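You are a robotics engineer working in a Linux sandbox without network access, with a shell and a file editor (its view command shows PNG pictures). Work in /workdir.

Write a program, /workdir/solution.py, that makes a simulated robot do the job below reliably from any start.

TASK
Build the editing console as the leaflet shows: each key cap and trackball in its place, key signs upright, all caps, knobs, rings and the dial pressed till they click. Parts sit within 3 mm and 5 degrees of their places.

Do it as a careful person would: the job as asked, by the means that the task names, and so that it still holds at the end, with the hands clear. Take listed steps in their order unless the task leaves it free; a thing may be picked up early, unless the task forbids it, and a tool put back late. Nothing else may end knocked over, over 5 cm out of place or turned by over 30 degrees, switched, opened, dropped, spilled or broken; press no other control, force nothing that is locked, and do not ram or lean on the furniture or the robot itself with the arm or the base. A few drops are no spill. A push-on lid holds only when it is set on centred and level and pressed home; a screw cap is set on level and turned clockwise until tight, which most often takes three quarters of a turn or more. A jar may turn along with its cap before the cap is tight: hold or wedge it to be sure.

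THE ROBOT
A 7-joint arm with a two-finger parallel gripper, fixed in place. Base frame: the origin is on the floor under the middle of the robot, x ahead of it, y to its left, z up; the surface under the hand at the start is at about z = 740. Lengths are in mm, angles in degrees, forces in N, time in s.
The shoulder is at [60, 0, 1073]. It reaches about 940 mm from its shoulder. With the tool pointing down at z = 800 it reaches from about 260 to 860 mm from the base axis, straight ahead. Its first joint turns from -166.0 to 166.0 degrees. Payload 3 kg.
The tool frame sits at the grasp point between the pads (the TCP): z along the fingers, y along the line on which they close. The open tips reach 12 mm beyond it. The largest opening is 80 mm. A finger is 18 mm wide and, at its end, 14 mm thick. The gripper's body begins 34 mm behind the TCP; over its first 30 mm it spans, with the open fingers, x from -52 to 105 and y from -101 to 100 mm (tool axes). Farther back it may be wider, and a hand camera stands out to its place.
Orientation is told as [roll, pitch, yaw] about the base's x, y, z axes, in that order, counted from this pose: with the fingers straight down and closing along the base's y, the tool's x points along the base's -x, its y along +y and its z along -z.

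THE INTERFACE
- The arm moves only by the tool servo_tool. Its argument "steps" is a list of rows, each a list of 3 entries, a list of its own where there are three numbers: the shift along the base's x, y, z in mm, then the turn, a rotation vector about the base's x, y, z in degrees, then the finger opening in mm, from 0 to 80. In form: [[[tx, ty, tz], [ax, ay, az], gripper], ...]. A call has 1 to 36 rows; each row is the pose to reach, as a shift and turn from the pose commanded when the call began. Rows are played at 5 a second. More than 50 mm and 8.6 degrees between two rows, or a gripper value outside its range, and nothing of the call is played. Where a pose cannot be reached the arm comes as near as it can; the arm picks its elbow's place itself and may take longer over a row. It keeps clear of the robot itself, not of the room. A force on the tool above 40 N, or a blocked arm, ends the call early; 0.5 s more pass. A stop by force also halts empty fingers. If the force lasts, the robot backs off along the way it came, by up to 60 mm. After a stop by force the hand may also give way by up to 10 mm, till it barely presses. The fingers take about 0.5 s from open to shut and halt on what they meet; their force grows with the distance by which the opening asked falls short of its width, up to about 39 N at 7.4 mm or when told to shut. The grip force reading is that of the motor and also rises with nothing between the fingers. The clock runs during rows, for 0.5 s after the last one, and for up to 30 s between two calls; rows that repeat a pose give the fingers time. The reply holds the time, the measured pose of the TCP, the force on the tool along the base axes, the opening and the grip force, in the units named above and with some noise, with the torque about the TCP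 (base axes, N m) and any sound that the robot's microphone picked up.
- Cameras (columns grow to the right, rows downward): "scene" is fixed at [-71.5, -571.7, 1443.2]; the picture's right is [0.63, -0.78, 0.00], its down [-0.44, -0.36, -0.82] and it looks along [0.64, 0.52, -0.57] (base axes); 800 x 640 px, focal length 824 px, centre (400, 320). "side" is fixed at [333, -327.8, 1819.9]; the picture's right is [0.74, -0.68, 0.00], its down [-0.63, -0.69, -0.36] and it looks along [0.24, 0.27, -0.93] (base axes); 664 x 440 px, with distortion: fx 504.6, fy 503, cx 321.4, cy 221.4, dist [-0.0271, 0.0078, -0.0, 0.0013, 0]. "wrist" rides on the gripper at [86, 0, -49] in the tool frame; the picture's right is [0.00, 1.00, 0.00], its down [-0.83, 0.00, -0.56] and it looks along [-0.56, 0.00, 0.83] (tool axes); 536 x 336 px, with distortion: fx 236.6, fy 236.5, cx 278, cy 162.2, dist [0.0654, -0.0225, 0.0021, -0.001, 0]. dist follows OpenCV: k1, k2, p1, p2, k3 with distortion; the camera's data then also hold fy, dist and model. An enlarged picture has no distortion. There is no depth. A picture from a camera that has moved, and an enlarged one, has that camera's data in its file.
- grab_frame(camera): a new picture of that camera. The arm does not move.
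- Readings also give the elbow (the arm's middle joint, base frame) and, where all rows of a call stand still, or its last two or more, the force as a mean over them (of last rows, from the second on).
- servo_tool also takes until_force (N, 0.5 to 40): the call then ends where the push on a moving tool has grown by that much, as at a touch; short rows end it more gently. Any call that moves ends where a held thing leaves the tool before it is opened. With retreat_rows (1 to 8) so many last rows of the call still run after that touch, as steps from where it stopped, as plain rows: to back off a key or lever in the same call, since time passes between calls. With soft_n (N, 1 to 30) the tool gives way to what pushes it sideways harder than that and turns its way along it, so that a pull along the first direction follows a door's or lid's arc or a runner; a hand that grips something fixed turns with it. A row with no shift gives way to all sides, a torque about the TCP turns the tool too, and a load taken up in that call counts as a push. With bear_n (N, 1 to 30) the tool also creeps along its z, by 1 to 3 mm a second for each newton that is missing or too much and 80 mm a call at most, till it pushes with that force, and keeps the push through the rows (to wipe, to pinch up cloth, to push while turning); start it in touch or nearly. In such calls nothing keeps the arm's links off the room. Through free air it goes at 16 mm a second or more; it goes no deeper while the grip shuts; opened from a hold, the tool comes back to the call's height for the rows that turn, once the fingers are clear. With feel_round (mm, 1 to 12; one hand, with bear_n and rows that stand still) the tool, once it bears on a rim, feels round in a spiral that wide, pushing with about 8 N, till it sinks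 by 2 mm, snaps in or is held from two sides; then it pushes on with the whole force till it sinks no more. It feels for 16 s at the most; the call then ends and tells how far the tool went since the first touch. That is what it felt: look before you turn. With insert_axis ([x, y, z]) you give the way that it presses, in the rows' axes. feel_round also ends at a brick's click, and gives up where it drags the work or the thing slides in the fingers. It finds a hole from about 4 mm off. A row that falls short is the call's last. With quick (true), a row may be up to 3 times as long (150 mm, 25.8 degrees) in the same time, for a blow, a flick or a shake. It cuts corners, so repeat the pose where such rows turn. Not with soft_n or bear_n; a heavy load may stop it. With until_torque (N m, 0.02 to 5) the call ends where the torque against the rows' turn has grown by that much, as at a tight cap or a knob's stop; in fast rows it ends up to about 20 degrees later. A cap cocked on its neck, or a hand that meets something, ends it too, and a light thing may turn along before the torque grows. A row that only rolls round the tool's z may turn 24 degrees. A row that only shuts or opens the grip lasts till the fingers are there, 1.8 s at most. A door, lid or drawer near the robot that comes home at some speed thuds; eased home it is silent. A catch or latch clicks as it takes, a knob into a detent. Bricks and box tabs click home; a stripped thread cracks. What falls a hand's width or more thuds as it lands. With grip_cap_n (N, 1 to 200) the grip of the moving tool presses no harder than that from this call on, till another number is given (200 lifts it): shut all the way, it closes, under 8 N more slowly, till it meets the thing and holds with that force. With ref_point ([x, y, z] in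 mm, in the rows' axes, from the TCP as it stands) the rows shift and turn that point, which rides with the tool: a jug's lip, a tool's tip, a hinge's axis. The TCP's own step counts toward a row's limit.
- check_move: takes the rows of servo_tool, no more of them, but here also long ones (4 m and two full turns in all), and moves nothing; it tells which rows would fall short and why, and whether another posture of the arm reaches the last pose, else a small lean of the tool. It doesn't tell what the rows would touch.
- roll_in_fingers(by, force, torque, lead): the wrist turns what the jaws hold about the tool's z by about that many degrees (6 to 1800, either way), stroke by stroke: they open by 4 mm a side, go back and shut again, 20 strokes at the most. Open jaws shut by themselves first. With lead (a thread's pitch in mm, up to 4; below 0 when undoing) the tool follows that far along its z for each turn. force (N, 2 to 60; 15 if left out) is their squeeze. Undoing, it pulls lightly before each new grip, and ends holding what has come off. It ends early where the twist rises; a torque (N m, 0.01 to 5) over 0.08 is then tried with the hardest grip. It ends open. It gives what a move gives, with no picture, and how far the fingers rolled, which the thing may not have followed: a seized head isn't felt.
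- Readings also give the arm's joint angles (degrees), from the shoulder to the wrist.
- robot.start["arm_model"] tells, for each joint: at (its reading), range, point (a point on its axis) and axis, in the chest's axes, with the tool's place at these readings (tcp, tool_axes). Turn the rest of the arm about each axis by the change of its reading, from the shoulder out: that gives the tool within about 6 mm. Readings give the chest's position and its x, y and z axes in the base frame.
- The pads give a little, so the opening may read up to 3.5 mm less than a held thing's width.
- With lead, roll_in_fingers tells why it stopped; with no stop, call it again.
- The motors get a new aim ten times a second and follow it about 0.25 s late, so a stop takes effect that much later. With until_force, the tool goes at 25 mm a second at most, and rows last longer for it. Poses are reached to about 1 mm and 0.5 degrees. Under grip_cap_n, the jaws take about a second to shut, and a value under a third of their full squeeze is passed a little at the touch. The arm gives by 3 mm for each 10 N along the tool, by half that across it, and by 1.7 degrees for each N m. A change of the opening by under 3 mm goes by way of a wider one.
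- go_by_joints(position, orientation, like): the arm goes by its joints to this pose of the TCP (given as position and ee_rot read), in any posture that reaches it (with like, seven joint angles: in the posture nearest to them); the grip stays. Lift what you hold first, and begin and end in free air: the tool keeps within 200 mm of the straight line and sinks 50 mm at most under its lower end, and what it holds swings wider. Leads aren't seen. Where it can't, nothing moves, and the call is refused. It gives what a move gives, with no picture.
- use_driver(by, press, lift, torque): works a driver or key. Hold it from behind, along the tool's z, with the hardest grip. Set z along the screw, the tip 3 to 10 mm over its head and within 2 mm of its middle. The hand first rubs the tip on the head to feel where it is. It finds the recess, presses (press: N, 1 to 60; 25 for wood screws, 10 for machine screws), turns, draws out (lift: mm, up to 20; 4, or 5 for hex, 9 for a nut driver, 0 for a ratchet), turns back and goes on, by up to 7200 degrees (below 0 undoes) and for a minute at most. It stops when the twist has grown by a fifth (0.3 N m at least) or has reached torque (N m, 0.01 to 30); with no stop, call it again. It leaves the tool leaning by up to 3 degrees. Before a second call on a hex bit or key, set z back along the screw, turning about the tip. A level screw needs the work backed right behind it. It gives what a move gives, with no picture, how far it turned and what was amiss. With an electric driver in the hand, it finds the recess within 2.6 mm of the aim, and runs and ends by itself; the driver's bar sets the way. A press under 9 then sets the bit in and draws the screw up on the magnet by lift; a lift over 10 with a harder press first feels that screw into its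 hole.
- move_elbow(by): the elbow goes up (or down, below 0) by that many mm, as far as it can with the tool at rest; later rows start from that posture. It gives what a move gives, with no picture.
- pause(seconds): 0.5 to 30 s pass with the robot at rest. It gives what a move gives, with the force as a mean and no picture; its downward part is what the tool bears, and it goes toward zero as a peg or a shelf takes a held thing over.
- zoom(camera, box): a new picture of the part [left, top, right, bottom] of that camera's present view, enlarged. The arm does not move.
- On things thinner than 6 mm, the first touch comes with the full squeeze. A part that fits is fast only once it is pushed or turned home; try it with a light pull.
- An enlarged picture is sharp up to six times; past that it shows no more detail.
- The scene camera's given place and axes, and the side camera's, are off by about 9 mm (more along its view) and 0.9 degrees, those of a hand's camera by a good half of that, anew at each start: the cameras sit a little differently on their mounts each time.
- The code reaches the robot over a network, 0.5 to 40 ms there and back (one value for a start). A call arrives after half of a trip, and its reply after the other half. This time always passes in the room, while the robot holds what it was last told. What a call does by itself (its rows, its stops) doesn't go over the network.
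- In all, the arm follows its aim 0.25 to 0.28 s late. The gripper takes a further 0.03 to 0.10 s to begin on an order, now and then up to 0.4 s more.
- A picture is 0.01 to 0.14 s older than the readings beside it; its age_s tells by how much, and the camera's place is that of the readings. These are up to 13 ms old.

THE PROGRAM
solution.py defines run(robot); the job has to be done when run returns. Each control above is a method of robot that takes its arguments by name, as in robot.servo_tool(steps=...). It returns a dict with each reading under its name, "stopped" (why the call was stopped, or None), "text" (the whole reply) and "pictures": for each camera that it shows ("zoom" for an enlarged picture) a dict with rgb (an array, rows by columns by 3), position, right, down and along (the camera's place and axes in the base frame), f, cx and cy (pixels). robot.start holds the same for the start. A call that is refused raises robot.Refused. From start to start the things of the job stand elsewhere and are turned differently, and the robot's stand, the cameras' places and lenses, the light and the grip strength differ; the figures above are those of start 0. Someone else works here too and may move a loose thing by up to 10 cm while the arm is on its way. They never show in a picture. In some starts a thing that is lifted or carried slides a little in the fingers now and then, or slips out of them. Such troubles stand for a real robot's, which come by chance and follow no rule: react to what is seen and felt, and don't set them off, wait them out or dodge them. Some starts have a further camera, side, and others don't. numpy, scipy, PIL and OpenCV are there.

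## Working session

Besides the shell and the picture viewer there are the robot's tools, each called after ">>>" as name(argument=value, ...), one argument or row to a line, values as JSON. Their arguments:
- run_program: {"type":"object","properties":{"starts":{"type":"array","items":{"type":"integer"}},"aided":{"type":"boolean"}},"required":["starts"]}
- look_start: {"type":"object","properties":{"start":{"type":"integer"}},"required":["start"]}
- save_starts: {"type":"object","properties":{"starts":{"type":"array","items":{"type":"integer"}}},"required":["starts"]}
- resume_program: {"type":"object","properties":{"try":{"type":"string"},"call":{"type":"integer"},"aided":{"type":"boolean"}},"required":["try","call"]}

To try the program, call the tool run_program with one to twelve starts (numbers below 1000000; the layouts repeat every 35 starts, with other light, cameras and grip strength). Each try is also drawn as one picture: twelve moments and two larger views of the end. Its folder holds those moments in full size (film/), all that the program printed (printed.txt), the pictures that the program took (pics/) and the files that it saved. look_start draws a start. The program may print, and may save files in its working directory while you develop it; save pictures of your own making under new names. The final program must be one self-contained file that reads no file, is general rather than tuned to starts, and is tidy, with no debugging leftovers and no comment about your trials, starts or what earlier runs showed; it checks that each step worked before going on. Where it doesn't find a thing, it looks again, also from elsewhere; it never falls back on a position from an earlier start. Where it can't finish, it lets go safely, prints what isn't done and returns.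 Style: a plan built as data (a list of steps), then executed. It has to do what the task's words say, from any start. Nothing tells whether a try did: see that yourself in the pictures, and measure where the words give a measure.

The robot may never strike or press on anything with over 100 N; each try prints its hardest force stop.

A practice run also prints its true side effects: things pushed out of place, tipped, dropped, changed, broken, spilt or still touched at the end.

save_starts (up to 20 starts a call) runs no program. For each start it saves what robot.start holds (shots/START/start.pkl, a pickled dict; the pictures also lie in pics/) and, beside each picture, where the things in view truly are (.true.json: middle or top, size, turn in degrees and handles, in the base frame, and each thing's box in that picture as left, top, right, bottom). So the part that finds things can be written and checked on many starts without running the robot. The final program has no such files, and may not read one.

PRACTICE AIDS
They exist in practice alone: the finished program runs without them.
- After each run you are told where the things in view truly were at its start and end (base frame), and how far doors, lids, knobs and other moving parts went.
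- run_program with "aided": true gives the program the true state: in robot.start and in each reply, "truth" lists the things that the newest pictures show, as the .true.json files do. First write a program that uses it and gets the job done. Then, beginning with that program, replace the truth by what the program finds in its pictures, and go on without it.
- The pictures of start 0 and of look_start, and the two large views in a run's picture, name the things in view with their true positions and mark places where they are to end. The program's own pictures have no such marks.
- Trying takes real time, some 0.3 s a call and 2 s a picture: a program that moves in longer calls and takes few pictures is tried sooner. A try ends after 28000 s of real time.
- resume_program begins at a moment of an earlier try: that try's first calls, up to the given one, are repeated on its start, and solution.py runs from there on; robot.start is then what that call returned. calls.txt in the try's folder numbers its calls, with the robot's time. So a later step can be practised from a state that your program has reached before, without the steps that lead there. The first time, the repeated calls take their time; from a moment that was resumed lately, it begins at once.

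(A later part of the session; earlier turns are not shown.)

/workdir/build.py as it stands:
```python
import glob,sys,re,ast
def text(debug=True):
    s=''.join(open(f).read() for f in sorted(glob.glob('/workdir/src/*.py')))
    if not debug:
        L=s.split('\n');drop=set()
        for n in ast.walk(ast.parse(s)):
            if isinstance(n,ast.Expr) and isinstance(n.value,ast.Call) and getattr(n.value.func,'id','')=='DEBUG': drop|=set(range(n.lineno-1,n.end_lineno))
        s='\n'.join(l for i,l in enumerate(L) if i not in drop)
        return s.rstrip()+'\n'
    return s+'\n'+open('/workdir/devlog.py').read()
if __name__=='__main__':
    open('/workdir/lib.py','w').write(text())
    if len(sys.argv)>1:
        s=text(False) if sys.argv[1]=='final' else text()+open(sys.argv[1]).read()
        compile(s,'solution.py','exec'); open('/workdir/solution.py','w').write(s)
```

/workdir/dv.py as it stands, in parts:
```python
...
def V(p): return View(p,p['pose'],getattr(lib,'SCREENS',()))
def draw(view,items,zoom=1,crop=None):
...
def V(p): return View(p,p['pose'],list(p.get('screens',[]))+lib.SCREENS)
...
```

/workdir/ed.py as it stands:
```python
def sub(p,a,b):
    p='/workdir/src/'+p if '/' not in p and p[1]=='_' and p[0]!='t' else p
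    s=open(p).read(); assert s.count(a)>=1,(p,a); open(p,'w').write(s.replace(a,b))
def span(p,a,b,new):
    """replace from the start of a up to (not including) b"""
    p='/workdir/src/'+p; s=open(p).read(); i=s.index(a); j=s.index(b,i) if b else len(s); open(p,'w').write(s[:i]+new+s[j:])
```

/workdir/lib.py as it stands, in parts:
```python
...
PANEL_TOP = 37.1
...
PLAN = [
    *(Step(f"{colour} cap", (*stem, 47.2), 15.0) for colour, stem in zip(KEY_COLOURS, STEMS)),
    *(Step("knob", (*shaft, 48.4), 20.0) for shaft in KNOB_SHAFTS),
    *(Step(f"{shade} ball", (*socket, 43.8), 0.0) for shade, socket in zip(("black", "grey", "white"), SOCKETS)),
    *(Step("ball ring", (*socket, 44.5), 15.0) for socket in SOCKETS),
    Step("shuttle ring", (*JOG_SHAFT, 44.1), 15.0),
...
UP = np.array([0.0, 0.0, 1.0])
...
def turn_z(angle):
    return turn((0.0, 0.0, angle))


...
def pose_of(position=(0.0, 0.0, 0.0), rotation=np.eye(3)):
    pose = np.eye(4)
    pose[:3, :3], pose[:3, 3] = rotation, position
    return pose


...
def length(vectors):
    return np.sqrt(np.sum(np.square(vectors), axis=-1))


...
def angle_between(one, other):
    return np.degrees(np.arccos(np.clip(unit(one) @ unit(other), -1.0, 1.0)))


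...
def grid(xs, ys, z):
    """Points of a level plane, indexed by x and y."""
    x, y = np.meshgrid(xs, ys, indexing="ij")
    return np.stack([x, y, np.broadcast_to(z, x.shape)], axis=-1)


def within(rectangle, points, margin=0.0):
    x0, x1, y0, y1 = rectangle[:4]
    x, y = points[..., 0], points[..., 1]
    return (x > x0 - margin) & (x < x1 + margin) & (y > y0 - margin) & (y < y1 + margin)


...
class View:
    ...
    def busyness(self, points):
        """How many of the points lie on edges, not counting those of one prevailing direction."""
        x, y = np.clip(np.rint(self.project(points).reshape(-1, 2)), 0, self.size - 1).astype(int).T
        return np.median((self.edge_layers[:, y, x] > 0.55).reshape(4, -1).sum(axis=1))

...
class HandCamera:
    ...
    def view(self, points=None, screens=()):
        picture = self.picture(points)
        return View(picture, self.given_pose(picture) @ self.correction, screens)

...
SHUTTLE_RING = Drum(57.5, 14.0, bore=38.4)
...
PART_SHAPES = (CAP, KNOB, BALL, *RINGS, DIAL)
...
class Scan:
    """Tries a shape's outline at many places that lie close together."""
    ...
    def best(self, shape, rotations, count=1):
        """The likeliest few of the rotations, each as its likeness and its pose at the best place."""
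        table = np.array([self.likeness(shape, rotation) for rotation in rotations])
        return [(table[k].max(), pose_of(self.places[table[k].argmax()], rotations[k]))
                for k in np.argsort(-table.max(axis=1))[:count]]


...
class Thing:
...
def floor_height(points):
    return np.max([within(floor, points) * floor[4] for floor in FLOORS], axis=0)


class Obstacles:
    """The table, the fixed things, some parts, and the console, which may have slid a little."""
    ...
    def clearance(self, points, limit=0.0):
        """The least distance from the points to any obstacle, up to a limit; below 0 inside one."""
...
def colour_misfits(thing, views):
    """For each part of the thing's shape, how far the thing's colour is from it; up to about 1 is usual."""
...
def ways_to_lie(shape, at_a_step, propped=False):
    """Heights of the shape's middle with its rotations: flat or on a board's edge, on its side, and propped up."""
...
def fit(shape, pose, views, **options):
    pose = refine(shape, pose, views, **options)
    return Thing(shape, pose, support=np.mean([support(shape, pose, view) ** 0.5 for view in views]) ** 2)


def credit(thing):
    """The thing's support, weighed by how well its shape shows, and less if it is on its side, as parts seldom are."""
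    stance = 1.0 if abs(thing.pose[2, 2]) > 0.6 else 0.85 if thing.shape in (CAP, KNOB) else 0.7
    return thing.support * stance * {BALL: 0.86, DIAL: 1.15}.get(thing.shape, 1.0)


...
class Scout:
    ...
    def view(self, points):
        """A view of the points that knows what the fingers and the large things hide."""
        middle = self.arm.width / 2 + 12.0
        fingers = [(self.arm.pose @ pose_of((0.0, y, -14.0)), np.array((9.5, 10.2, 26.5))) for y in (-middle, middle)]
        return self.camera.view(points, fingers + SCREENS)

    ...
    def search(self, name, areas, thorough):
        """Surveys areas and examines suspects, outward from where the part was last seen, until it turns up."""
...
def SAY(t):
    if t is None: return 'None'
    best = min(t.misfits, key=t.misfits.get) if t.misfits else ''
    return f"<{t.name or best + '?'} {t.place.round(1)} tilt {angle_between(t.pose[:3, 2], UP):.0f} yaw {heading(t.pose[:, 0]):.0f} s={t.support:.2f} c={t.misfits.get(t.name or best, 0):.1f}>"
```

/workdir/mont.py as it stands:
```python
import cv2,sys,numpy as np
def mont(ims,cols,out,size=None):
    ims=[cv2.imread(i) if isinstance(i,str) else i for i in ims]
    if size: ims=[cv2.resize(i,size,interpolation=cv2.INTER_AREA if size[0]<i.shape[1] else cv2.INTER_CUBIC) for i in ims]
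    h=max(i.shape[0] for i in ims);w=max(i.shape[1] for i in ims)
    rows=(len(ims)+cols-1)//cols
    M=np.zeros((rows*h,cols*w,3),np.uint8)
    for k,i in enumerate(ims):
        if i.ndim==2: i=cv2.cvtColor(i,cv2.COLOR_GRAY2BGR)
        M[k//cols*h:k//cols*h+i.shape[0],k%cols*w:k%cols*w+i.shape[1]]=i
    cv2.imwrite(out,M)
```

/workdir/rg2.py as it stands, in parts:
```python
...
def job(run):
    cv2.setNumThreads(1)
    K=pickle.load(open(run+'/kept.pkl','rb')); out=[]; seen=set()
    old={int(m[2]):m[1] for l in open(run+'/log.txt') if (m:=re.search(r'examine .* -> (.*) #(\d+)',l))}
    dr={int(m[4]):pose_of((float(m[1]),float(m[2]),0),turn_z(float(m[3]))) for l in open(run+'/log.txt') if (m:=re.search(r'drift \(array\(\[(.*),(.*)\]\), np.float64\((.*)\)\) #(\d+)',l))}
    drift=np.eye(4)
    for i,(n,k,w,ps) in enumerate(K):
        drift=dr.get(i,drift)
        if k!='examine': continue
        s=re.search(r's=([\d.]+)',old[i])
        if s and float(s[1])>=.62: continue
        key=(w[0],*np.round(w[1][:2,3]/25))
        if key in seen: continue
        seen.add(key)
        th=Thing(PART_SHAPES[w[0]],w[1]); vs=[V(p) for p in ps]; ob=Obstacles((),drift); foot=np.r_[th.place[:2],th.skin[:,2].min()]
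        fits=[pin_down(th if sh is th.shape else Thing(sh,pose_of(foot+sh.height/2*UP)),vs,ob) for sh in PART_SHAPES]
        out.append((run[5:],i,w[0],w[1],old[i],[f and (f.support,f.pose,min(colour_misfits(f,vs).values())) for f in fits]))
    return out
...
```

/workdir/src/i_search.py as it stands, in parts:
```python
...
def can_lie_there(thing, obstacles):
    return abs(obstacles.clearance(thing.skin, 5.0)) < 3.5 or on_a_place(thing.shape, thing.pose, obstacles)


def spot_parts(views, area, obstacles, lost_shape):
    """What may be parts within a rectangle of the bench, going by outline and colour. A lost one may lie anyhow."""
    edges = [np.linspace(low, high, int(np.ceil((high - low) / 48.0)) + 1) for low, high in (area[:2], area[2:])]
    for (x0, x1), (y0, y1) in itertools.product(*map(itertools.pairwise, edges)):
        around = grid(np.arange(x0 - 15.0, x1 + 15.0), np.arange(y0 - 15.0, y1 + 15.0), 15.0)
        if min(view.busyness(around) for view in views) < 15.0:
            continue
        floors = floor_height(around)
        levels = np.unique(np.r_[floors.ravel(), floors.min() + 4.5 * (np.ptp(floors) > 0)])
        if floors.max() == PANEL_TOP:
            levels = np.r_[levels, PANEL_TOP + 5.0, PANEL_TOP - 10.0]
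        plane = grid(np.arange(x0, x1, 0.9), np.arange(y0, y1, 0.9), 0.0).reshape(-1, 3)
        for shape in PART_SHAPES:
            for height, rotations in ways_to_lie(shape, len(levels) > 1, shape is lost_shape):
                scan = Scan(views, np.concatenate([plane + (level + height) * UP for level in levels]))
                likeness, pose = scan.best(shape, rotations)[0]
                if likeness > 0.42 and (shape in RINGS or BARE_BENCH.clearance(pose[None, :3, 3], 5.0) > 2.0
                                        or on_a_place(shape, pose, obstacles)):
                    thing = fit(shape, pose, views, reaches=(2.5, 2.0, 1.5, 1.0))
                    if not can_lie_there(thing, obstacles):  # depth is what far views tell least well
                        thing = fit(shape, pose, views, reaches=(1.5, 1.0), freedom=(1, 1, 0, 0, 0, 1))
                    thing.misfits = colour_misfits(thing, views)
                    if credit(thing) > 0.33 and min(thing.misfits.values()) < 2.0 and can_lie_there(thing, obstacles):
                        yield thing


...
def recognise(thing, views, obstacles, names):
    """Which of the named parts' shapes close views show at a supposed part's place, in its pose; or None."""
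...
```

View /workdir/v/k.png

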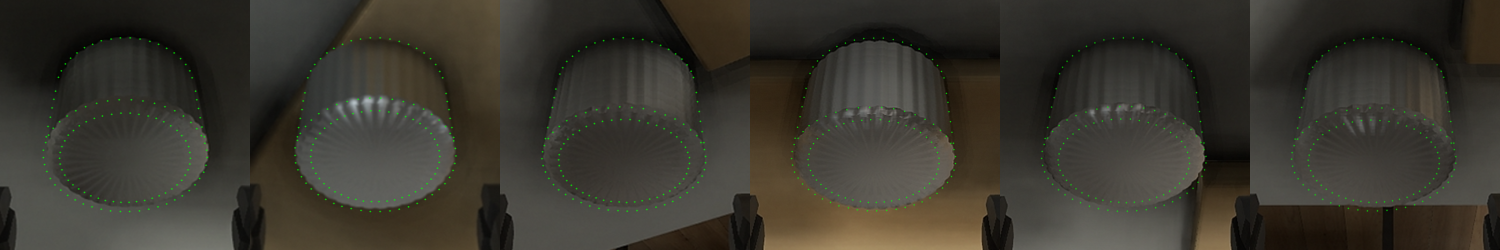

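```bash
cd /workdir; grep -v "   >" runs/035_start79/log.txt | awk -F'[][]' '$2>=656 && $2<=900' | grep "survey\|DROP\|FAILED" | cut -c1-120 | head -20; python3 - <<E
from dv import *
cv2.setNumThreads(1)
K=pickle.load(open('runs/035_start79/kept.pkl','rb'))
ims=[]
for i,(n,k,w,ps) in enumerate(K):
    if k=='survey' and 656<n<900 and within(w,np.array((100,-175.))):
        vs=[V(p) for p in ps]; print(i,n,w)
        for v in vs: ims.append(draw(v,[],2,(np.array((100,-175.,35)),70)))
cv2.imwrite('v/k.png',np.hstack(ims[:6]))
E
```

```text
[662] survey (-115.0, 70.0, -140.0, 140.0) 0 #145
[668] survey (-115.0, 70.0, -420.0, -140.0) 3 #146
[672] survey (70.0, 255.0, -140.0, 140.0) 7 #147
[676] survey (70.0, 255.0, -420.0, -140.0) 3 #148
[680] survey (-300.0, -115.0, -140.0, 140.0) 2 #149
[685] survey (-300.0, -115.0, -420.0, -140.0) 0 #150
[689] survey (-115.0, 70.0, 140.0, 420.0) 4 #151
[693] survey (70.0, 255.0, 140.0, 420.0) 4 #152
[697] survey (-300.0, -115.0, 140.0, 420.0) 4 #153
[704] survey (-410.0, -300.0, -140.0, 140.0) 0 #154
[711] survey (-410.0, -300.0, -420.0, -140.0) 0 #155
[718] survey (-410.0, -300.0, 140.0, 420.0) 0 #156
[724] survey (255.0, 400.0, 270.0, 470.0) 0 #157
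[729] survey (-115.0, 70.0, 400.0, 480.0) 0 #158
[734] survey (70.0, 255.0, 400.0, 480.0) 0 #159
[738] survey (-300.0, -115.0, 420.0, 660.0) 0 #160
[754] survey (-115.0, 70.0, -140.0, 0.0) 0 #164
[758] survey (-115.0, 70.0, -280.0, -140.0) 0 #165
[762] survey (70.0, 255.0, -140.0, 0.0) 0 #166
[766] survey (70.0, 255.0, -280.0, -140.0) 1 #167
148 676 (70.0, 255.0, -420.0, -140.0)
167 766 (70.0, 255.0, -280.0, -140.0)
```

View /workdir/v/k.png

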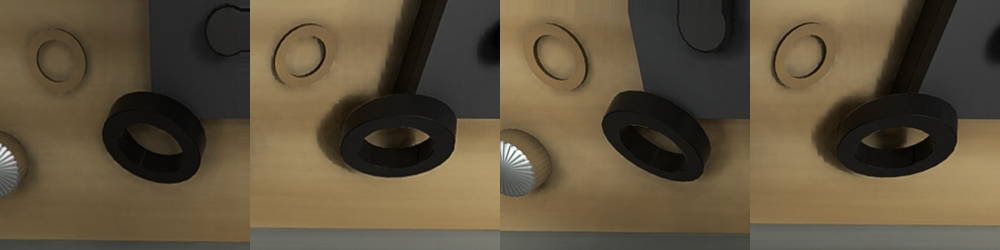

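```bash
cd /workdir && python3 - <<E
from dv import *
cv2.setNumThreads(1)
K=pickle.load(open('runs/035_start79/kept.pkl','rb'))
for i in (148,167):
    n,k,area,ps=K[i]; views=[V(p) for p in ps]; shape=SHUTTLE_RING; ob=Obstacles()
    edges = [np.linspace(low, high, int(np.ceil((high - low) / 48.0)) + 1) for low, high in (area[:2], area[2:])]
    for (x0, x1), (y0, y1) in itertools.product(*map(itertools.pairwise, edges)):
        if not(x0<135 and y1>-190): continue
        around = grid(np.arange(x0 - 15.0, x1 + 15.0), np.arange(y0 - 15.0, y1 + 15.0), 15.0)
        floors = floor_height(around)
        levels = np.unique(np.r_[floors.ravel(), floors.min() + 4.5 * (np.ptp(floors) > 0)])
        if floors.max() == PANEL_TOP: levels = np.r_[levels, PANEL_TOP + 5.0, PANEL_TOP - 10.0]
        plane = grid(np.arange(x0, x1, 0.9), np.arange(y0, y1, 0.9), 0.0).reshape(-1, 3)
        print(i,x0,y0,min(view.busyness(around) for view in views))
        for height, rotations in ways_to_lie(shape, len(levels) > 1, True):
            scan = Scan(views, np.concatenate([plane + (level + height) * UP for level in levels]))
            likeness, pose = scan.best(shape, rotations)[0]
            if likeness>.42:
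                t = fit(shape, pose, views, reaches=(2.5, 2.0, 1.5, 1.0)); t.misfits=colour_misfits(t,views)
                print('  ',round(height,1),round(likeness,2),SAY(t),round(credit(t),2),round(ob.clearance(t.skin,5),1))
E
```

```text
148 70.0 -233.33333333333334 1125.5
148 70.0 -186.66666666666669 1516.0
   14.2 0.43 <shuttle ring? [ 110.4 -159.8   28.3] tilt 12 yaw -45 s=0.20 c=2.0> 0.2 -10.0
   20.4 0.53 <shuttle ring? [ 105.  -159.4   33.7] tilt 28 yaw -30 s=0.27 c=2.4> 0.27 -1.7
   25.3 0.57 <shuttle ring? [ 108.6 -159.1   32. ] tilt 37 yaw -23 s=0.73 c=2.3> 0.73 -0.1
148 116.25 -233.33333333333334 883.5
148 116.25 -186.66666666666669 1018.5
167 70.0 -233.33333333333334 1096.5
167 70.0 -186.66666666666669 1425.0
   20.4 0.45 <shuttle ring? [ 106.5 -159.5   30.2] tilt 27 yaw -30 s=0.29 c=2.2> 0.29 -4.8
   25.3 0.49 <shuttle ring? [ 108.2 -160.5   33.5] tilt 39 yaw -23 s=0.43 c=2.1> 0.43 1.0
167 116.25 -233.33333333333334 849.0
   28.4 0.46 <shuttle ring? [ 155.9 -221.8   35.2] tilt 59 yaw -0 s=0.10 c=4.8> 0.07 -2.0
167 116.25 -186.66666666666669 1080.5
   14.2 0.44 <shuttle ring? [ 116.2 -152.2   23.3] tilt 19 yaw -45 s=0.22 c=1.7> 0.22 -8.2
   28.4 0.46 <shuttle ring? [ 155.6 -161.    35.6] tilt 59 yaw 0 s=0.10 c=4.8> 0.07 -1.6
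```

```bash
cd /workdir && python3 - <<E
from ed import *
sub('i_search.py','''                    if credit(thing) > 0.33 and min(thing.misfits.values()) < 2.0 and can_lie_there(thing, obstacles):
''','''                    colour_suits = min(thing.misfits.values()) < (3.0 if shape is lost_shape else 2.0)
                    if credit(thing) > 0.33 and colour_suits and can_lie_there(thing, obstacles):
''')
E
python3 build.py; cat > /tmp/rg3.py <<'E'
from dv import *
import multiprocessing as mp
def job(run):
    cv2.setNumThreads(1)
    K=pickle.load(open(run+'/kept.pkl','rb')); out=[]
    L=open(run+'/log.txt').read().split('\n')
    old={int(m[2]):m[1] for l in L if (m:=re.search(r'examine .* -> (.*) #(\d+)',l))}
    dr={int(m[4]):pose_of((float(m[1]),float(m[2]),0),turn_z(float(m[3]))) for l in L if (m:=re.search(r'drift \(array\(\[(.*),(.*)\]\), np.float64\((.*)\)\) #(\d+)',l))}
    done=[(int(m[1]),m[2]) for l in L if (m:=re.match(r'\[(\d+)\] DONE (.*)',l))]
    drift=np.eye(4); N=0
    for i,(n,k,w,ps) in enumerate(K):
        drift=dr.get(i,drift)
        if k!='examine': continue
        N+=1
        names=Counter(s.part for s in PLAN)-Counter(d for c,d in done if c<=n)
        th=Thing(PART_SHAPES[w[0]],w[1]); vs=[V(p) for p in ps]
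        t=recognise(th,vs,Obstacles((),drift),names)
        m=re.search(r'\[(.*?)\] tilt (\d+).*s=([\d.]+)',old[i])
        if (t is None)!=(m is None): out.append((run[5:],i,old[i],t and PART_SHAPES.index(t.shape),SAY(t)))
        elif t:
            tl=angle_between(t.pose[:3,2],UP); a=int(m[2])
            if length(t.place-np.array(m[1].split(),float))>1 or abs(min(tl,180-tl)-min(a,180-a))>1.5: out.append((run[5:],i,old[i],PART_SHAPES.index(t.shape),SAY(t)))
    return run,N,out
for run,N,out in mp.Pool(2).map(job,sorted(glob.glob('runs/031_start7[0-3]')+glob.glob('runs/035_start8[03]')),1):
    print(run,N)
    for o in out: print('  ',*o)
E
time python3 - < /tmp/rg3.py
```

```text
runs/031_start70 34
runs/031_start71 32
runs/031_start72 35
runs/031_start73 38
runs/035_start80 48
   035_start80 53 <? [ 75.6 130.8  62.7] tilt 0 yaw -0 s=0.72 c=0.0> None None
   035_start80 134 <? [-47.3 -30.8  44.3] tilt 0 yaw -180 s=0.91 c=0.0> None None
   035_start80 151 None 5 <? [ -25.5 -191.    21.9] tilt 174 yaw -90 s=0.68 c=0.0>
   035_start80 168 None 5 <? [ -25.4 -191.3   22. ] tilt 173 yaw 135 s=0.69 c=0.0>
   035_start80 172 <? [-141.4   59.3    6.5] tilt 0 yaw 67 s=0.88 c=0.0> None None
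   035_start80 177 <? [-212.5   31.7    6.5] tilt 0 yaw 9 s=0.80 c=0.0> None None
   035_start80 180 <? [161.6   3.1  15.5] tilt 0 yaw 62 s=0.89 c=0.0> None None
   035_start80 185 <? [135.2 120.9  15.5] tilt 0 yaw 149 s=0.89 c=0.0> None None
   035_start80 192 <? [-54.5 264.   15.6] tilt 0 yaw 23 s=0.85 c=0.0> None None
   035_start80 197 <? [ -4.6 309.9  15.5] tilt 0 yaw 10 s=0.82 c=0.0> None None
   035_start80 199 <? [ 36.4 335.1  15.5] tilt 0 yaw 40 s=0.83 c=0.0> None None
   035_start80 202 <? [ 98.6 357.9  11.1] tilt 41 yaw 87 s=0.86 c=0.0> None None
runs/035_start83 55
   035_start83 102 <? [-148.7   13.     6.5] tilt 0 yaw 53 s=0.88 c=0.0> None None
   035_start83 208 <? [ -33.4 -190.8   27.2] tilt 92 yaw 153 s=0.56 c=0.0> 5 <? [ -33.7 -191.1   27.3] tilt 90 yaw -7 s=0.50 c=0.0>
   035_start83 211 <? [-160.8 -232.    12.2] tilt 0 yaw 1 s=0.52 c=0.0> 5 <? [-159.5 -232.4   11. ] tilt 0 yaw -180 s=0.62 c=0.0>
   035_start83 214 <? [-160.5 -232.1   12.2] tilt 0 yaw -0 s=0.48 c=0.0> 5 <? [-159.1 -232.2   11. ] tilt 0 yaw -89 s=0.55 c=0.0>
real	1m1.582s
user	1m43.708s
sys	0m0.552s
```

```bash
cd /workdir && python3 build.py final && awk 'length>120' solution.py; grep -n "DEBUG\|pickle\|KEEP\|open(\|truth" solution.py; wc -l solution.py; python3 -m pyflakes solution.py 2>&1 | head; cp solution.py /tmp/final_B.py; rm -rf /tmp/src_B; cp -r src /tmp/src_B; md5sum solution.py
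```

```text
1912 solution.py
python3.13: No module named pyflakes
05fc1346d5beafc4f10c4faf08fda519  solution.py
```

>>> run_program(
  starts=[140,146,151,152,155,159,163,166,170,171,172,173],
)

```text
start 140: the program ran to its end; ended at 712 s after 544 calls; force stops 0; side effects: none; picture: runs/036_start140/film.png
truly, at the start (base frame, mm): black trackball middle [674.0, -368.0, 757.0], turned 80.0 degrees; grey trackball middle [439.0, -234.0, 757.0], turned 13.0 degrees; white trackball middle [672.0, -279.0, 766.0], turned -29.0 degrees; green key cap middle [605.0, 306.0, 755.0], turned 106.0 degrees; red key cap middle [414.0, 336.0, 746.0], turned 108.0 degrees; yellow key cap middle [667.0, 225.0, 755.0], turned 65.0 degrees; blue key cap middle [632.0, 352.0, 755.0], turned 99.0 degrees; purple key cap middle [541.0, 392.0, 750.0], turned -173.0 degrees; brown key cap middle [738.0, 190.0, 755.0], turned 82.0 degrees; orange key cap middle [758.0, 349.0, 755.0], turned 165.0 degrees; white key cap middle [420.0, 116.0, 746.0], turned 67.0 degrees; teal key cap middle [767.0, 97.0, 755.0], turned 152.0 degrees; pink key cap middle [610.0, 228.0, 755.0], turned -44.0 degrees; silver ball ring middle [591.0, -350.0, 753.0], turned 96.0 degrees; silver ball ring middle [747.0, -281.0, 756.0], turned 139.0 degrees; silver ball ring middle [770.0, -175.0, 756.0], turned -22.0 degrees
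truly, at the end (base frame, mm): black trackball middle [563.0, 133.0, 784.0], turned 82.0 degrees; grey trackball middle [564.0, 59.0, 784.0], turned 14.0 degrees; white trackball middle [565.0, -15.0, 784.0], turned -29.0 degrees; green key cap middle [681.0, 153.0, 788.0], turned -89.0 degrees; red key cap middle [682.0, 117.0, 788.0], turned -89.0 degrees; yellow key cap middle [682.0, 81.0, 788.0], turned -89.0 degrees; blue key cap middle [683.0, 45.0, 788.0], turned -89.0 degrees; purple key cap middle [683.0, 9.0, 788.0], turned -89.0 degrees; brown key cap middle [639.0, 152.0, 788.0], turned -89.0 degrees; orange key cap middle [640.0, 116.0, 788.0], turned -90.0 degrees; white key cap middle [640.0, 80.0, 788.0], turned -89.0 degrees; teal key cap middle [641.0, 44.0, 788.0], turned -91.0 degrees; pink key cap middle [641.0, 8.0, 788.0], turned -89.0 degrees; silver ball ring middle [565.0, -15.0, 785.0], turned 97.0 degrees; silver ball ring middle [562.0, 133.0, 785.0], turned 139.0 degrees; silver ball ring middle [563.0, 59.0, 785.0], turned -66.0 degrees
The console is built.

start 146: the program ran to its end; ended at 732 s after 541 calls; force stops 0; side effects: none; picture: runs/036_start146/film.png
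truly, at the start (base frame, mm): black trackball middle [704.0, -336.0, 766.0], turned -88.0 degrees; grey trackball middle [664.0, -274.0, 766.0], turned -180.0 degrees; white trackball middle [562.0, -18.0, 757.0], turned 82.0 degrees; green key cap middle [695.0, 245.0, 755.0], turned -68.0 degrees; red key cap middle [884.0, 103.0, 755.0], turned 139.0 degrees; yellow key cap middle [828.0, 281.0, 755.0], turned 77.0 degrees; blue key cap middle [658.0, 166.0, 755.0], turned 21.0 degrees; purple key cap middle [595.0, 312.0, 751.0], turned 101.0 degrees; brown key cap middle [634.0, 336.0, 750.0], turned 159.0 degrees; orange key cap middle [875.0, -2.0, 755.0], turned 57.0 degrees; white key cap middle [618.0, 254.0, 755.0], turned 93.0 degrees; teal key cap middle [792.0, 240.0, 755.0], turned 37.0 degrees; pink key cap middle [502.0, 317.0, 746.0], turned -62.0 degrees; silver ball ring middle [652.0, -412.0, 747.0], turned 13.0 degrees; silver ball ring middle [470.0, -213.0, 747.0], turned 59.0 degrees; silver ball ring middle [788.0, -361.0, 756.0], turned 102.0 degrees
truly, at the end (base frame, mm): black trackball middle [668.0, 87.0, 784.0], turned -88.0 degrees; grey trackball middle [667.0, 13.0, 784.0], turned 170.0 degrees; white trackball middle [667.0, -61.0, 784.0], turned 84.0 degrees; green key cap middle [786.0, 105.0, 788.0], turned -90.0 degrees; red key cap middle [786.0, 69.0, 788.0], turned -90.0 degrees; yellow key cap middle [786.0, 33.0, 788.0], turned -90.0 degrees; blue key cap middle [786.0, -3.0, 788.0], turned -90.0 degrees; purple key cap middle [786.0, -39.0, 788.0], turned -90.0 degrees; brown key cap middle [744.0, 105.0, 788.0], turned -90.0 degrees; orange key cap middle [744.0, 69.0, 788.0], turned -90.0 degrees; white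 key cap middle [744.0, 33.0, 788.0], turned -90.0 degrees; teal key cap middle [744.0, -3.0, 788.0], turned -91.0 degrees; pink key cap middle [744.0, -39.0, 788.0], turned -90.0 degrees; silver ball ring middle [667.0, 87.0, 785.0], turned 11.0 degrees; silver ball ring middle [667.0, 13.0, 785.0], turned 59.0 degrees; silver ball ring middle [667.0, -61.0, 785.0], turned 71.0 degrees
The console is built.

start 151: the program ran to its end; ended at 714 s after 552 calls; force stops 0; side effects: none; picture: runs/036_start151/film.png
truly, at the start (base frame, mm): black trackball middle [742.0, 426.0, 757.0], turned 42.0 degrees; grey trackball middle [472.0, 716.0, 766.0], turned -119.0 degrees; white trackball middle [166.0, 478.0, 757.0], turned 39.0 degrees; green key cap middle [228.0, 493.0, 746.0], turned -119.0 degrees; red key cap middle [67.0, 797.0, 755.0], turned 6.0 degrees; yellow key cap middle [123.0, 654.0, 753.0], turned -20.0 degrees; blue key cap middle [143.0, 588.0, 746.0], turned -65.0 degrees; purple key cap middle [134.0, 845.0, 755.0], turned -134.0 degrees; brown key cap middle [376.0, 798.0, 755.0], turned 22.0 degrees; orange key cap middle [115.0, 745.0, 755.0], turned 78.0 degrees; white key cap middle [395.0, 762.0, 755.0], turned 29.0 degrees; teal key cap middle [406.0, 713.0, 755.0], turned 146.0 degrees; pink key cap middle [24.0, 740.0, 750.0], turned -72.0 degrees; silver ball ring middle [556.0, 295.0, 756.0], turned -100.0 degrees; silver ball ring middle [636.0, 361.0, 753.0], turned 95.0 degrees; silver ball ring middle [556.0, 444.0, 756.0], turned 132.0 degrees
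truly, at the end (base frame, mm): black trackball middle [234.0, 639.0, 784.0], turned 41.0 degrees; grey trackball middle [286.0, 587.0, 784.0], turned -118.0 degrees; white trackball middle [338.0, 535.0, 784.0], turned 39.0 degrees; green key cap middle [305.0, 736.0, 788.0], turned -45.0 degrees; red key cap middle [331.0, 711.0, 788.0], turned -45.0 degrees; yellow key cap middle [356.0, 686.0, 788.0], turned -45.0 degrees; blue key cap middle [381.0, 660.0, 788.0], turned -45.0 degrees; purple key cap middle [407.0, 635.0, 788.0], turned -45.0 degrees; brown key cap middle [275.0, 707.0, 788.0], turned -44.0 degrees; orange key cap middle [301.0, 681.0, 788.0], turned -45.0 degrees; white key cap middle [326.0, 656.0, 788.0], turned -45.0 degrees; teal key cap middle [352.0, 630.0, 788.0], turned -45.0 degrees; pink key cap middle [377.0, 605.0, 788.0], turned -45.0 degrees; silver ball ring middle [338.0, 535.0, 785.0], turned -96.0 degrees; silver ball ring middle [286.0, 587.0, 785.0], turned 94.0 degrees; silver ball ring middle [234.0, 640.0, 785.0], turned 132.0 degrees
The console is built.

start 152: the program ran to its end; ended at 833 s after 596 calls; force stops 0; side effects: none; picture: runs/036_start152/film.png
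truly, at the start (base frame, mm): black trackball middle [552.0, -324.0, 766.0], turned -155.0 degrees; grey trackball middle [448.0, -259.0, 757.0], turned 108.0 degrees; white trackball middle [356.0, -255.0, 757.0], turned -45.0 degrees; green key cap middle [635.0, 203.0, 755.0], turned 123.0 degrees; red key cap middle [770.0, -80.0, 755.0], turned 137.0 degrees; yellow key cap middle [767.0, 66.0, 755.0], turned -8.0 degrees; blue key cap middle [336.0, 155.0, 746.0], turned -22.0 degrees; purple key cap middle [636.0, 288.0, 750.0], turned -3.0 degrees; brown key cap middle [718.0, 197.0, 755.0], turned 81.0 degrees; orange key cap middle [453.0, -30.0, 746.0], turned 65.0 degrees; white key cap middle [571.0, 126.0, 755.0], turned -17.0 degrees; teal key cap middle [429.0, 122.0, 746.0], turned -101.0 degrees; pink key cap middle [492.0, 206.0, 751.0], turned 113.0 degrees; silver ball ring middle [532.0, -445.0, 753.0], turned -143.0 degrees; silver ball ring middle [422.0, -117.0, 747.0], turned 119.0 degrees; silver ball ring middle [752.0, -364.0, 756.0], turned -139.0 degrees
truly, at the end (base frame, mm): black trackball middle [564.0, 38.0, 784.0], turned -157.0 degrees; grey trackball middle [565.0, -36.0, 784.0], turned 109.0 degrees; white trackball middle [566.0, -110.0, 784.0], turned -44.0 degrees; green key cap middle [683.0, 57.0, 788.0], turned -89.0 degrees; red key cap middle [684.0, 21.0, 788.0], turned -90.0 degrees; yellow key cap middle [684.0, -15.0, 788.0], turned -89.0 degrees; blue key cap middle [684.0, -51.0, 788.0], turned -89.0 degrees; purple key cap middle [685.0, -87.0, 788.0], turned -90.0 degrees; brown key cap middle [641.0, 56.0, 788.0], turned -89.0 degrees; orange key cap middle [642.0, 20.0, 788.0], turned -90.0 degrees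; white key cap middle [642.0, -16.0, 788.0], turned -89.0 degrees; teal key cap middle [642.0, -52.0, 788.0], turned -90.0 degrees; pink key cap middle [643.0, -88.0, 788.0], turned -89.0 degrees; silver ball ring middle [566.0, -110.0, 785.0], turned -147.0 degrees; silver ball ring middle [564.0, 37.0, 785.0], turned 119.0 degrees; silver ball ring middle [565.0, -36.0, 785.0], turned -123.0 degrees
The console is built.

start 155: the program ran to its end; ended at 876 s after 614 calls; force stops 0; side effects: none; picture: runs/036_start155/film.png
truly, at the start (base frame, mm): black trackball middle [695.0, -504.0, 757.0], turned -41.0 degrees; grey trackball middle [454.0, -318.0, 757.0], turned -112.0 degrees; white trackball middle [466.0, -101.0, 757.0], turned -96.0 degrees; green key cap middle [599.0, 58.0, 755.0], turned -99.0 degrees; red key cap middle [450.0, 188.0, 746.0], turned -13.0 degrees; yellow key cap middle [488.0, 93.0, 750.0], turned 153.0 degrees; blue key cap middle [689.0, 84.0, 755.0], turned -165.0 degrees; purple key cap middle [915.0, 225.0, 746.0], turned -121.0 degrees; brown key cap middle [439.0, 86.0, 746.0], turned 102.0 degrees; orange key cap middle [589.0, 209.0, 755.0], turned 53.0 degrees; white key cap middle [785.0, -58.0, 755.0], turned -149.0 degrees; teal key cap middle [755.0, 5.0, 755.0], turned 66.0 degrees; pink key cap middle [456.0, 31.0, 746.0], turned 119.0 degrees; silver ball ring middle [376.0, -320.0, 747.0], turned 1.0 degrees; silver ball ring middle [579.0, -493.0, 754.0], turned -87.0 degrees; silver ball ring middle [741.0, -395.0, 756.0], turned -76.0 degrees
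truly, at the end (base frame, mm): black trackball middle [567.0, -13.0, 784.0], turned -40.0 degrees; grey trackball middle [567.0, -87.0, 784.0], turned -116.0 degrees; white trackball middle [567.0, -161.0, 784.0], turned -97.0 degrees; green key cap middle [686.0, 5.0, 788.0], turned -90.0 degrees; red key cap middle [686.0, -31.0, 788.0], turned -90.0 degrees; yellow key cap middle [686.0, -67.0, 788.0], turned -90.0 degrees; blue key cap middle [686.0, -103.0, 788.0], turned -90.0 degrees; purple key cap middle [686.0, -139.0, 788.0], turned -90.0 degrees; brown key cap middle [644.0, 5.0, 788.0], turned -90.0 degrees; orange key cap middle [644.0, -31.0, 788.0], turned -90.0 degrees; white key cap middle [644.0, -67.0, 788.0], turned -90.0 degrees; teal key cap middle [644.0, -103.0, 788.0], turned -90.0 degrees; pink key cap middle [644.0, -139.0, 788.0], turned -90.0 degrees; silver ball ring middle [567.0, -87.0, 785.0], turned 0.0 degrees; silver ball ring middle [567.0, -161.0, 785.0], turned -86.0 degrees; silver ball ring middle [567.0, -13.0, 785.0], turned -78.0 degrees
The console is built.

start 159: the program ran to its end; ended at 675 s after 517 calls; force stops 0; side effects: none; picture: runs/036_start159/film.png
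truly, at the start (base frame, mm): black trackball middle [435.0, -72.0, 757.0], turned 90.0 degrees; grey trackball middle [760.0, -507.0, 757.0], turned -105.0 degrees; white trackball middle [455.0, -518.0, 757.0], turned 165.0 degrees; green key cap middle [800.0, -174.0, 754.0], turned 124.0 degrees; red key cap middle [538.0, 238.0, 750.0], turned -160.0 degrees; yellow key cap middle [508.0, 88.0, 755.0], turned -93.0 degrees; blue key cap middle [701.0, 148.0, 755.0], turned 97.0 degrees; purple key cap middle [698.0, 193.0, 755.0], turned 15.0 degrees; brown key cap middle [773.0, -107.0, 755.0], turned 81.0 degrees; orange key cap middle [351.0, 113.0, 746.0], turned -129.0 degrees; white key cap middle [750.0, 41.0, 755.0], turned -6.0 degrees; teal key cap middle [659.0, 191.0, 755.0], turned 153.0 degrees; pink key cap middle [743.0, -7.0, 755.0], turned 163.0 degrees; silver ball ring middle [647.0, -499.0, 753.0], turned 154.0 degrees; silver ball ring middle [354.0, -309.0, 747.0], turned 57.0 degrees; silver ball ring middle [740.0, -430.0, 756.0], turned -90.0 degrees
truly, at the end (base frame, mm): black trackball middle [566.0, -13.0, 784.0], turned 89.0 degrees; grey trackball middle [567.0, -87.0, 784.0], turned -112.0 degrees; white trackball middle [567.0, -160.0, 784.0], turned 171.0 degrees; green key cap middle [686.0, 6.0, 788.0], turned -90.0 degrees; red key cap middle [686.0, -30.0, 788.0], turned -90.0 degrees; yellow key cap middle [686.0, -66.0, 788.0], turned -90.0 degrees; blue key cap middle [686.0, -102.0, 788.0], turned -90.0 degrees; purple key cap middle [686.0, -138.0, 788.0], turned -90.0 degrees; brown key cap middle [644.0, 6.0, 788.0], turned -90.0 degrees; orange key cap middle [644.0, -30.0, 788.0], turned -90.0 degrees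; white key cap middle [644.0, -66.0, 788.0], turned -90.0 degrees; teal key cap middle [644.0, -102.0, 788.0], turned -90.0 degrees; pink key cap middle [644.0, -138.0, 788.0], turned -89.0 degrees; silver ball ring middle [567.0, -161.0, 785.0], turned 157.0 degrees; silver ball ring middle [567.0, -87.0, 785.0], turned 57.0 degrees; silver ball ring middle [567.0, -13.0, 785.0], turned -89.0 degrees
The console is built.

start 163: the program ran to its end; ended at 1058 s after 757 calls; force stops 0; side effects: console jog on the floor; picture: runs/036_start163/film.png
truly, at the start (base frame, mm): black trackball middle [432.0, -311.0, 757.0], turned -150.0 degrees; grey trackball middle [737.0, -381.0, 766.0], turned -24.0 degrees; white trackball middle [428.0, -433.0, 757.0], turned -115.0 degrees; green key cap middle [562.0, 235.0, 750.0], turned -147.0 degrees; red key cap middle [453.0, -193.0, 746.0], turned -23.0 degrees; yellow key cap middle [663.0, 149.0, 755.0], turned 10.0 degrees; blue key cap middle [468.0, -5.0, 746.0], turned 47.0 degrees; purple key cap middle [509.0, 229.0, 751.0], turned 93.0 degrees; brown key cap middle [573.0, 68.0, 755.0], turned 3.0 degrees; orange key cap middle [469.0, 38.0, 746.0], turned 75.0 degrees; white key cap middle [585.0, 120.0, 755.0], turned -75.0 degrees; teal key cap middle [743.0, -154.0, 755.0], turned -31.0 degrees; pink key cap middle [672.0, 205.0, 755.0], turned -179.0 degrees; silver ball ring middle [561.0, -467.0, 756.0], turned -176.0 degrees; silver ball ring middle [645.0, -430.0, 756.0], turned -90.0 degrees; silver ball ring middle [750.0, -464.0, 756.0], turned 29.0 degrees
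truly, at the end (base frame, mm): black trackball middle [566.0, -14.0, 784.0], turned -150.0 degrees; grey trackball middle [567.0, -87.0, 784.0], turned -24.0 degrees; white trackball middle [567.0, -161.0, 784.0], turned -116.0 degrees; green key cap middle [685.0, 5.0, 788.0], turned -90.0 degrees; red key cap middle [686.0, -31.0, 788.0], turned -90.0 degrees; yellow key cap middle [686.0, -67.0, 788.0], turned -90.0 degrees; blue key cap middle [686.0, -103.0, 788.0], turned -90.0 degrees; purple key cap middle [686.0, -139.0, 788.0], turned -90.0 degrees; brown key cap middle [643.0, 5.0, 788.0], turned -90.0 degrees; orange key cap middle [644.0, -31.0, 788.0], turned -91.0 degrees; white key cap middle [644.0, -67.0, 788.0], turned -89.0 degrees; teal key cap middle [644.0, -103.0, 788.0], turned -90.0 degrees; pink key cap middle [644.0, -139.0, 788.0], turned -90.0 degrees; silver ball ring middle [566.0, -13.0, 785.0], turned -175.0 degrees; silver ball ring middle [567.0, -87.0, 785.0], turned -75.0 degrees; silver ball ring middle [567.0, -161.0, 785.0], turned 15.0 degrees
Stopped: the dial was not found. Not fitted: dial.

start 166: the program ran to its end; ended at 924 s after 691 calls; force stops 0; side effects: none; picture: runs/036_start166/film.png
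truly, at the start (base frame, mm): black trackball middle [750.0, -234.0, 766.0], turned 86.0 degrees; grey trackball middle [871.0, -185.0, 766.0], turned -177.0 degrees; white trackball middle [545.0, -121.0, 757.0], turned -156.0 degrees; green key cap middle [674.0, 299.0, 755.0], turned -137.0 degrees; red key cap middle [867.0, 14.0, 755.0], turned -108.0 degrees; yellow key cap middle [661.0, 163.0, 755.0], turned -155.0 degrees; blue key cap middle [581.0, -63.0, 746.0], turned -158.0 degrees; purple key cap middle [887.0, 76.0, 755.0], turned 157.0 degrees; brown key cap middle [560.0, 155.0, 746.0], turned 11.0 degrees; orange key cap middle [583.0, 237.0, 750.0], turned -111.0 degrees; white key cap middle [526.0, 11.0, 746.0], turned -81.0 degrees; teal key cap middle [661.0, 212.0, 755.0], turned 154.0 degrees; pink key cap middle [539.0, 84.0, 746.0], turned -95.0 degrees; silver ball ring middle [597.0, -373.0, 753.0], turned -64.0 degrees; silver ball ring middle [748.0, -428.0, 747.0], turned -96.0 degrees; silver ball ring middle [852.0, -376.0, 756.0], turned -97.0 degrees
truly, at the end (base frame, mm): black trackball middle [667.0, 87.0, 784.0], turned 85.0 degrees; grey trackball middle [667.0, 13.0, 784.0], turned -179.0 degrees; white trackball middle [667.0, -60.0, 784.0], turned -155.0 degrees; green key cap middle [786.0, 106.0, 788.0], turned -90.0 degrees; red key cap middle [786.0, 70.0, 788.0], turned -90.0 degrees; yellow key cap middle [786.0, 34.0, 788.0], turned -90.0 degrees; blue key cap middle [786.0, -2.0, 788.0], turned -90.0 degrees; purple key cap middle [786.0, -38.0, 788.0], turned -90.0 degrees; brown key cap middle [744.0, 106.0, 788.0], turned -90.0 degrees; orange key cap middle [744.0, 70.0, 788.0], turned -90.0 degrees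; white key cap middle [744.0, 34.0, 788.0], turned -90.0 degrees; teal key cap middle [744.0, -2.0, 788.0], turned -90.0 degrees; pink key cap middle [744.0, -38.0, 788.0], turned -90.0 degrees; silver ball ring middle [667.0, 87.0, 785.0], turned -64.0 degrees; silver ball ring middle [667.0, 13.0, 785.0], turned -96.0 degrees; silver ball ring middle [667.0, -61.0, 785.0], turned 174.0 degrees
The console is built.

start 170: the program ran to its end; ended at 628 s after 496 calls; force stops 0; side effects: none; picture: runs/036_start170/film.png
truly, at the start (base frame, mm): black trackball middle [583.0, -237.0, 766.0], turned 76.0 degrees; grey trackball middle [660.0, -222.0, 766.0], turned 178.0 degrees; white trackball middle [450.0, -230.0, 757.0], turned 161.0 degrees; green key cap middle [737.0, -50.0, 755.0], turned 12.0 degrees; red key cap middle [496.0, 305.0, 752.0], turned 65.0 degrees; yellow key cap middle [781.0, 58.0, 755.0], turned -87.0 degrees; blue key cap middle [651.0, 218.0, 755.0], turned -167.0 degrees; purple key cap middle [723.0, 165.0, 755.0], turned -134.0 degrees; brown key cap middle [749.0, 118.0, 755.0], turned 117.0 degrees; orange key cap middle [800.0, -58.0, 753.0], turned -119.0 degrees; white key cap middle [691.0, 221.0, 755.0], turned -162.0 degrees; teal key cap middle [489.0, 245.0, 750.0], turned 72.0 degrees; pink key cap middle [543.0, 175.0, 755.0], turned 9.0 degrees; silver ball ring middle [622.0, -363.0, 756.0], turned 75.0 degrees; silver ball ring middle [401.0, -332.0, 747.0], turned 48.0 degrees; silver ball ring middle [710.0, -297.0, 756.0], turned -97.0 degrees
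truly, at the end (base frame, mm): black trackball middle [567.0, 87.0, 784.0], turned 75.0 degrees; grey trackball middle [567.0, 13.0, 784.0], turned 176.0 degrees; white trackball middle [566.0, -61.0, 784.0], turned 160.0 degrees; green key cap middle [685.0, 105.0, 788.0], turned -90.0 degrees; red key cap middle [685.0, 69.0, 788.0], turned -89.0 degrees; yellow key cap middle [685.0, 33.0, 788.0], turned -90.0 degrees; blue key cap middle [685.0, -3.0, 788.0], turned -90.0 degrees; purple key cap middle [685.0, -39.0, 788.0], turned -91.0 degrees; brown key cap middle [643.0, 105.0, 788.0], turned -90.0 degrees; orange key cap middle [643.0, 69.0, 788.0], turned -90.0 degrees; white key cap middle [643.0, 33.0, 788.0], turned -90.0 degrees; teal key cap middle [643.0, -3.0, 788.0], turned -90.0 degrees; pink key cap middle [643.0, -39.0, 788.0], turned -90.0 degrees; silver ball ring middle [566.0, 13.0, 785.0], turned 105.0 degrees; silver ball ring middle [566.0, -61.0, 785.0], turned 18.0 degrees; silver ball ring middle [566.0, 87.0, 785.0], turned -100.0 degrees
The console is built.

start 171: the program ran to its end; ended at 659 s after 515 calls; force stops 0; side effects: none; picture: runs/036_start171/film.png
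truly, at the start (base frame, mm): black trackball middle [851.0, 118.0, 757.0], turned -38.0 degrees; grey trackball middle [767.0, 25.0, 757.0], turned 133.0 degrees; white trackball middle [427.0, 258.0, 757.0], turned 134.0 degrees; green key cap middle [380.0, 489.0, 755.0], turned 27.0 degrees; red key cap middle [339.0, 440.0, 754.0], turned 88.0 degrees; yellow key cap middle [419.0, 717.0, 755.0], turned 68.0 degrees; blue key cap middle [576.0, 602.0, 755.0], turned 9.0 degrees; purple key cap middle [375.0, 623.0, 755.0], turned 169.0 degrees; brown key cap middle [378.0, 569.0, 755.0], turned 139.0 degrees; orange key cap middle [694.0, 479.0, 755.0], turned 101.0 degrees; white key cap middle [607.0, 504.0, 755.0], turned 43.0 degrees; teal key cap middle [421.0, 511.0, 755.0], turned 115.0 degrees; pink key cap middle [451.0, 622.0, 755.0], turned 0.0 degrees; silver ball ring middle [737.0, 143.0, 756.0], turned -121.0 degrees; silver ball ring middle [917.0, 180.0, 747.0], turned 135.0 degrees; silver ball ring middle [863.0, 255.0, 756.0], turned -45.0 degrees
truly, at the end (base frame, mm): black trackball middle [445.0, 427.0, 784.0], turned -38.0 degrees; grey trackball middle [497.0, 374.0, 784.0], turned 133.0 degrees; white trackball middle [550.0, 322.0, 784.0], turned 131.0 degrees; green key cap middle [516.0, 524.0, 788.0], turned -46.0 degrees; red key cap middle [542.0, 498.0, 788.0], turned -45.0 degrees; yellow key cap middle [567.0, 473.0, 788.0], turned -45.0 degrees; blue key cap middle [593.0, 447.0, 788.0], turned -45.0 degrees; purple key cap middle [618.0, 422.0, 788.0], turned -46.0 degrees; brown key cap middle [487.0, 494.0, 788.0], turned -45.0 degrees; orange key cap middle [512.0, 469.0, 788.0], turned -45.0 degrees; white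 key cap middle [538.0, 443.0, 788.0], turned -45.0 degrees; teal key cap middle [563.0, 418.0, 788.0], turned -45.0 degrees; pink key cap middle [589.0, 392.0, 788.0], turned -46.0 degrees; silver ball ring middle [445.0, 427.0, 785.0], turned -116.0 degrees; silver ball ring middle [550.0, 322.0, 785.0], turned 70.0 degrees; silver ball ring middle [498.0, 374.0, 785.0], turned -60.0 degrees
The console is built.

start 172: the program ran to its end; ended at 619 s after 482 calls; force stops 1, the hardest at 40 N; side effects: none; picture: runs/036_start172/film.png
truly, at the start (base frame, mm): black trackball middle [455.0, -167.0, 757.0], turned 136.0 degrees; grey trackball middle [472.0, -77.0, 757.0], turned -78.0 degrees; white trackball middle [692.0, -251.0, 766.0], turned -131.0 degrees; green key cap middle [485.0, 311.0, 746.0], turned 49.0 degrees; red key cap middle [480.0, -19.0, 746.0], turned -86.0 degrees; yellow key cap middle [878.0, 326.0, 746.0], turned 65.0 degrees; blue key cap middle [487.0, 211.0, 746.0], turned 108.0 degrees; purple key cap middle [824.0, 137.0, 755.0], turned -14.0 degrees; brown key cap middle [806.0, 272.0, 755.0], turned -77.0 degrees; orange key cap middle [489.0, 161.0, 746.0], turned 97.0 degrees; white key cap middle [611.0, 281.0, 755.0], turned -80.0 degrees; teal key cap middle [763.0, 287.0, 755.0], turned 5.0 degrees; pink key cap middle [625.0, 187.0, 755.0], turned -8.0 degrees; silver ball ring middle [594.0, -395.0, 753.0], turned 91.0 degrees; silver ball ring middle [437.0, -344.0, 747.0], turned -8.0 degrees; silver ball ring middle [821.0, -349.0, 756.0], turned 15.0 degrees
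truly, at the end (base frame, mm): black trackball middle [617.0, 87.0, 784.0], turned 135.0 degrees; grey trackball middle [617.0, 13.0, 784.0], turned -79.0 degrees; white trackball middle [618.0, -61.0, 784.0], turned -132.0 degrees; green key cap middle [736.0, 105.0, 788.0], turned -90.0 degrees; red key cap middle [737.0, 69.0, 788.0], turned -91.0 degrees; yellow key cap middle [737.0, 33.0, 788.0], turned -90.0 degrees; blue key cap middle [737.0, -3.0, 788.0], turned -89.0 degrees; purple key cap middle [737.0, -39.0, 788.0], turned -90.0 degrees; brown key cap middle [694.0, 105.0, 788.0], turned -91.0 degrees; orange key cap middle [695.0, 69.0, 788.0], turned -90.0 degrees; white key cap middle [695.0, 33.0, 788.0], turned -90.0 degrees; teal key cap middle [695.0, -3.0, 788.0], turned -90.0 degrees; pink key cap middle [695.0, -39.0, 788.0], turned -90.0 degrees; silver ball ring middle [618.0, 13.0, 785.0], turned 91.0 degrees; silver ball ring middle [618.0, -61.0, 785.0], turned -9.0 degrees; silver ball ring middle [617.0, 87.0, 785.0], turned 14.0 degrees
The console is built.

start 173: the program ran to its end; ended at 590 s after 467 calls; force stops 0; side effects: none; picture: runs/036_start173/film.png
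truly, at the start (base frame, mm): black trackball middle [127.0, -731.0, 757.0], turned -52.0 degrees; grey trackball middle [262.0, -464.0, 757.0], turned -70.0 degrees; white trackball middle [209.0, -785.0, 757.0], turned -165.0 degrees; green key cap middle [625.0, -381.0, 755.0], turned -82.0 degrees; red key cap middle [680.0, -502.0, 755.0], turned -78.0 degrees; yellow key cap middle [758.0, -349.0, 755.0], turned 140.0 degrees; blue key cap middle [419.0, -209.0, 746.0], turned -98.0 degrees; purple key cap middle [422.0, -278.0, 746.0], turned -101.0 degrees; brown key cap middle [640.0, -210.0, 755.0], turned 142.0 degrees; orange key cap middle [607.0, -179.0, 755.0], turned -55.0 degrees; white key cap middle [577.0, -341.0, 755.0], turned -81.0 degrees; teal key cap middle [606.0, -540.0, 755.0], turned 168.0 degrees; pink key cap middle [334.0, -346.0, 746.0], turned 115.0 degrees; silver ball ring middle [191.0, -697.0, 756.0], turned 43.0 degrees; silver ball ring middle [258.0, -725.0, 756.0], turned -135.0 degrees; silver ball ring middle [375.0, -774.0, 756.0], turned -20.0 degrees
truly, at the end (base frame, mm): black trackball middle [497.0, -375.0, 784.0], turned -53.0 degrees; grey trackball middle [445.0, -427.0, 784.0], turned -70.0 degrees; white trackball middle [392.0, -480.0, 784.0], turned -165.0 degrees; green key cap middle [594.0, -446.0, 788.0], turned -136.0 degrees; red key cap middle [569.0, -471.0, 788.0], turned -135.0 degrees; yellow key cap middle [543.0, -497.0, 788.0], turned -135.0 degrees; blue key cap middle [518.0, -522.0, 788.0], turned -134.0 degrees; purple key cap middle [492.0, -548.0, 788.0], turned -135.0 degrees; brown key cap middle [564.0, -416.0, 788.0], turned -135.0 degrees; orange key cap middle [539.0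, -442.0, 788.0], turned -135.0 degrees; white key cap middle [513.0, -467.0, 788.0], turned -135.0 degrees; teal key cap middle [488.0, -493.0, 788.0], turned -135.0 degrees; pink key cap middle [463.0, -518.0, 788.0], turned -135.0 degrees; silver ball ring middle [497.0, -375.0, 785.0], turned 43.0 degrees; silver ball ring middle [445.0, -427.0, 785.0], turned -135.0 degrees; silver ball ring middle [393.0, -480.0, 785.0], turned -34.0 degrees
The console is built.
```

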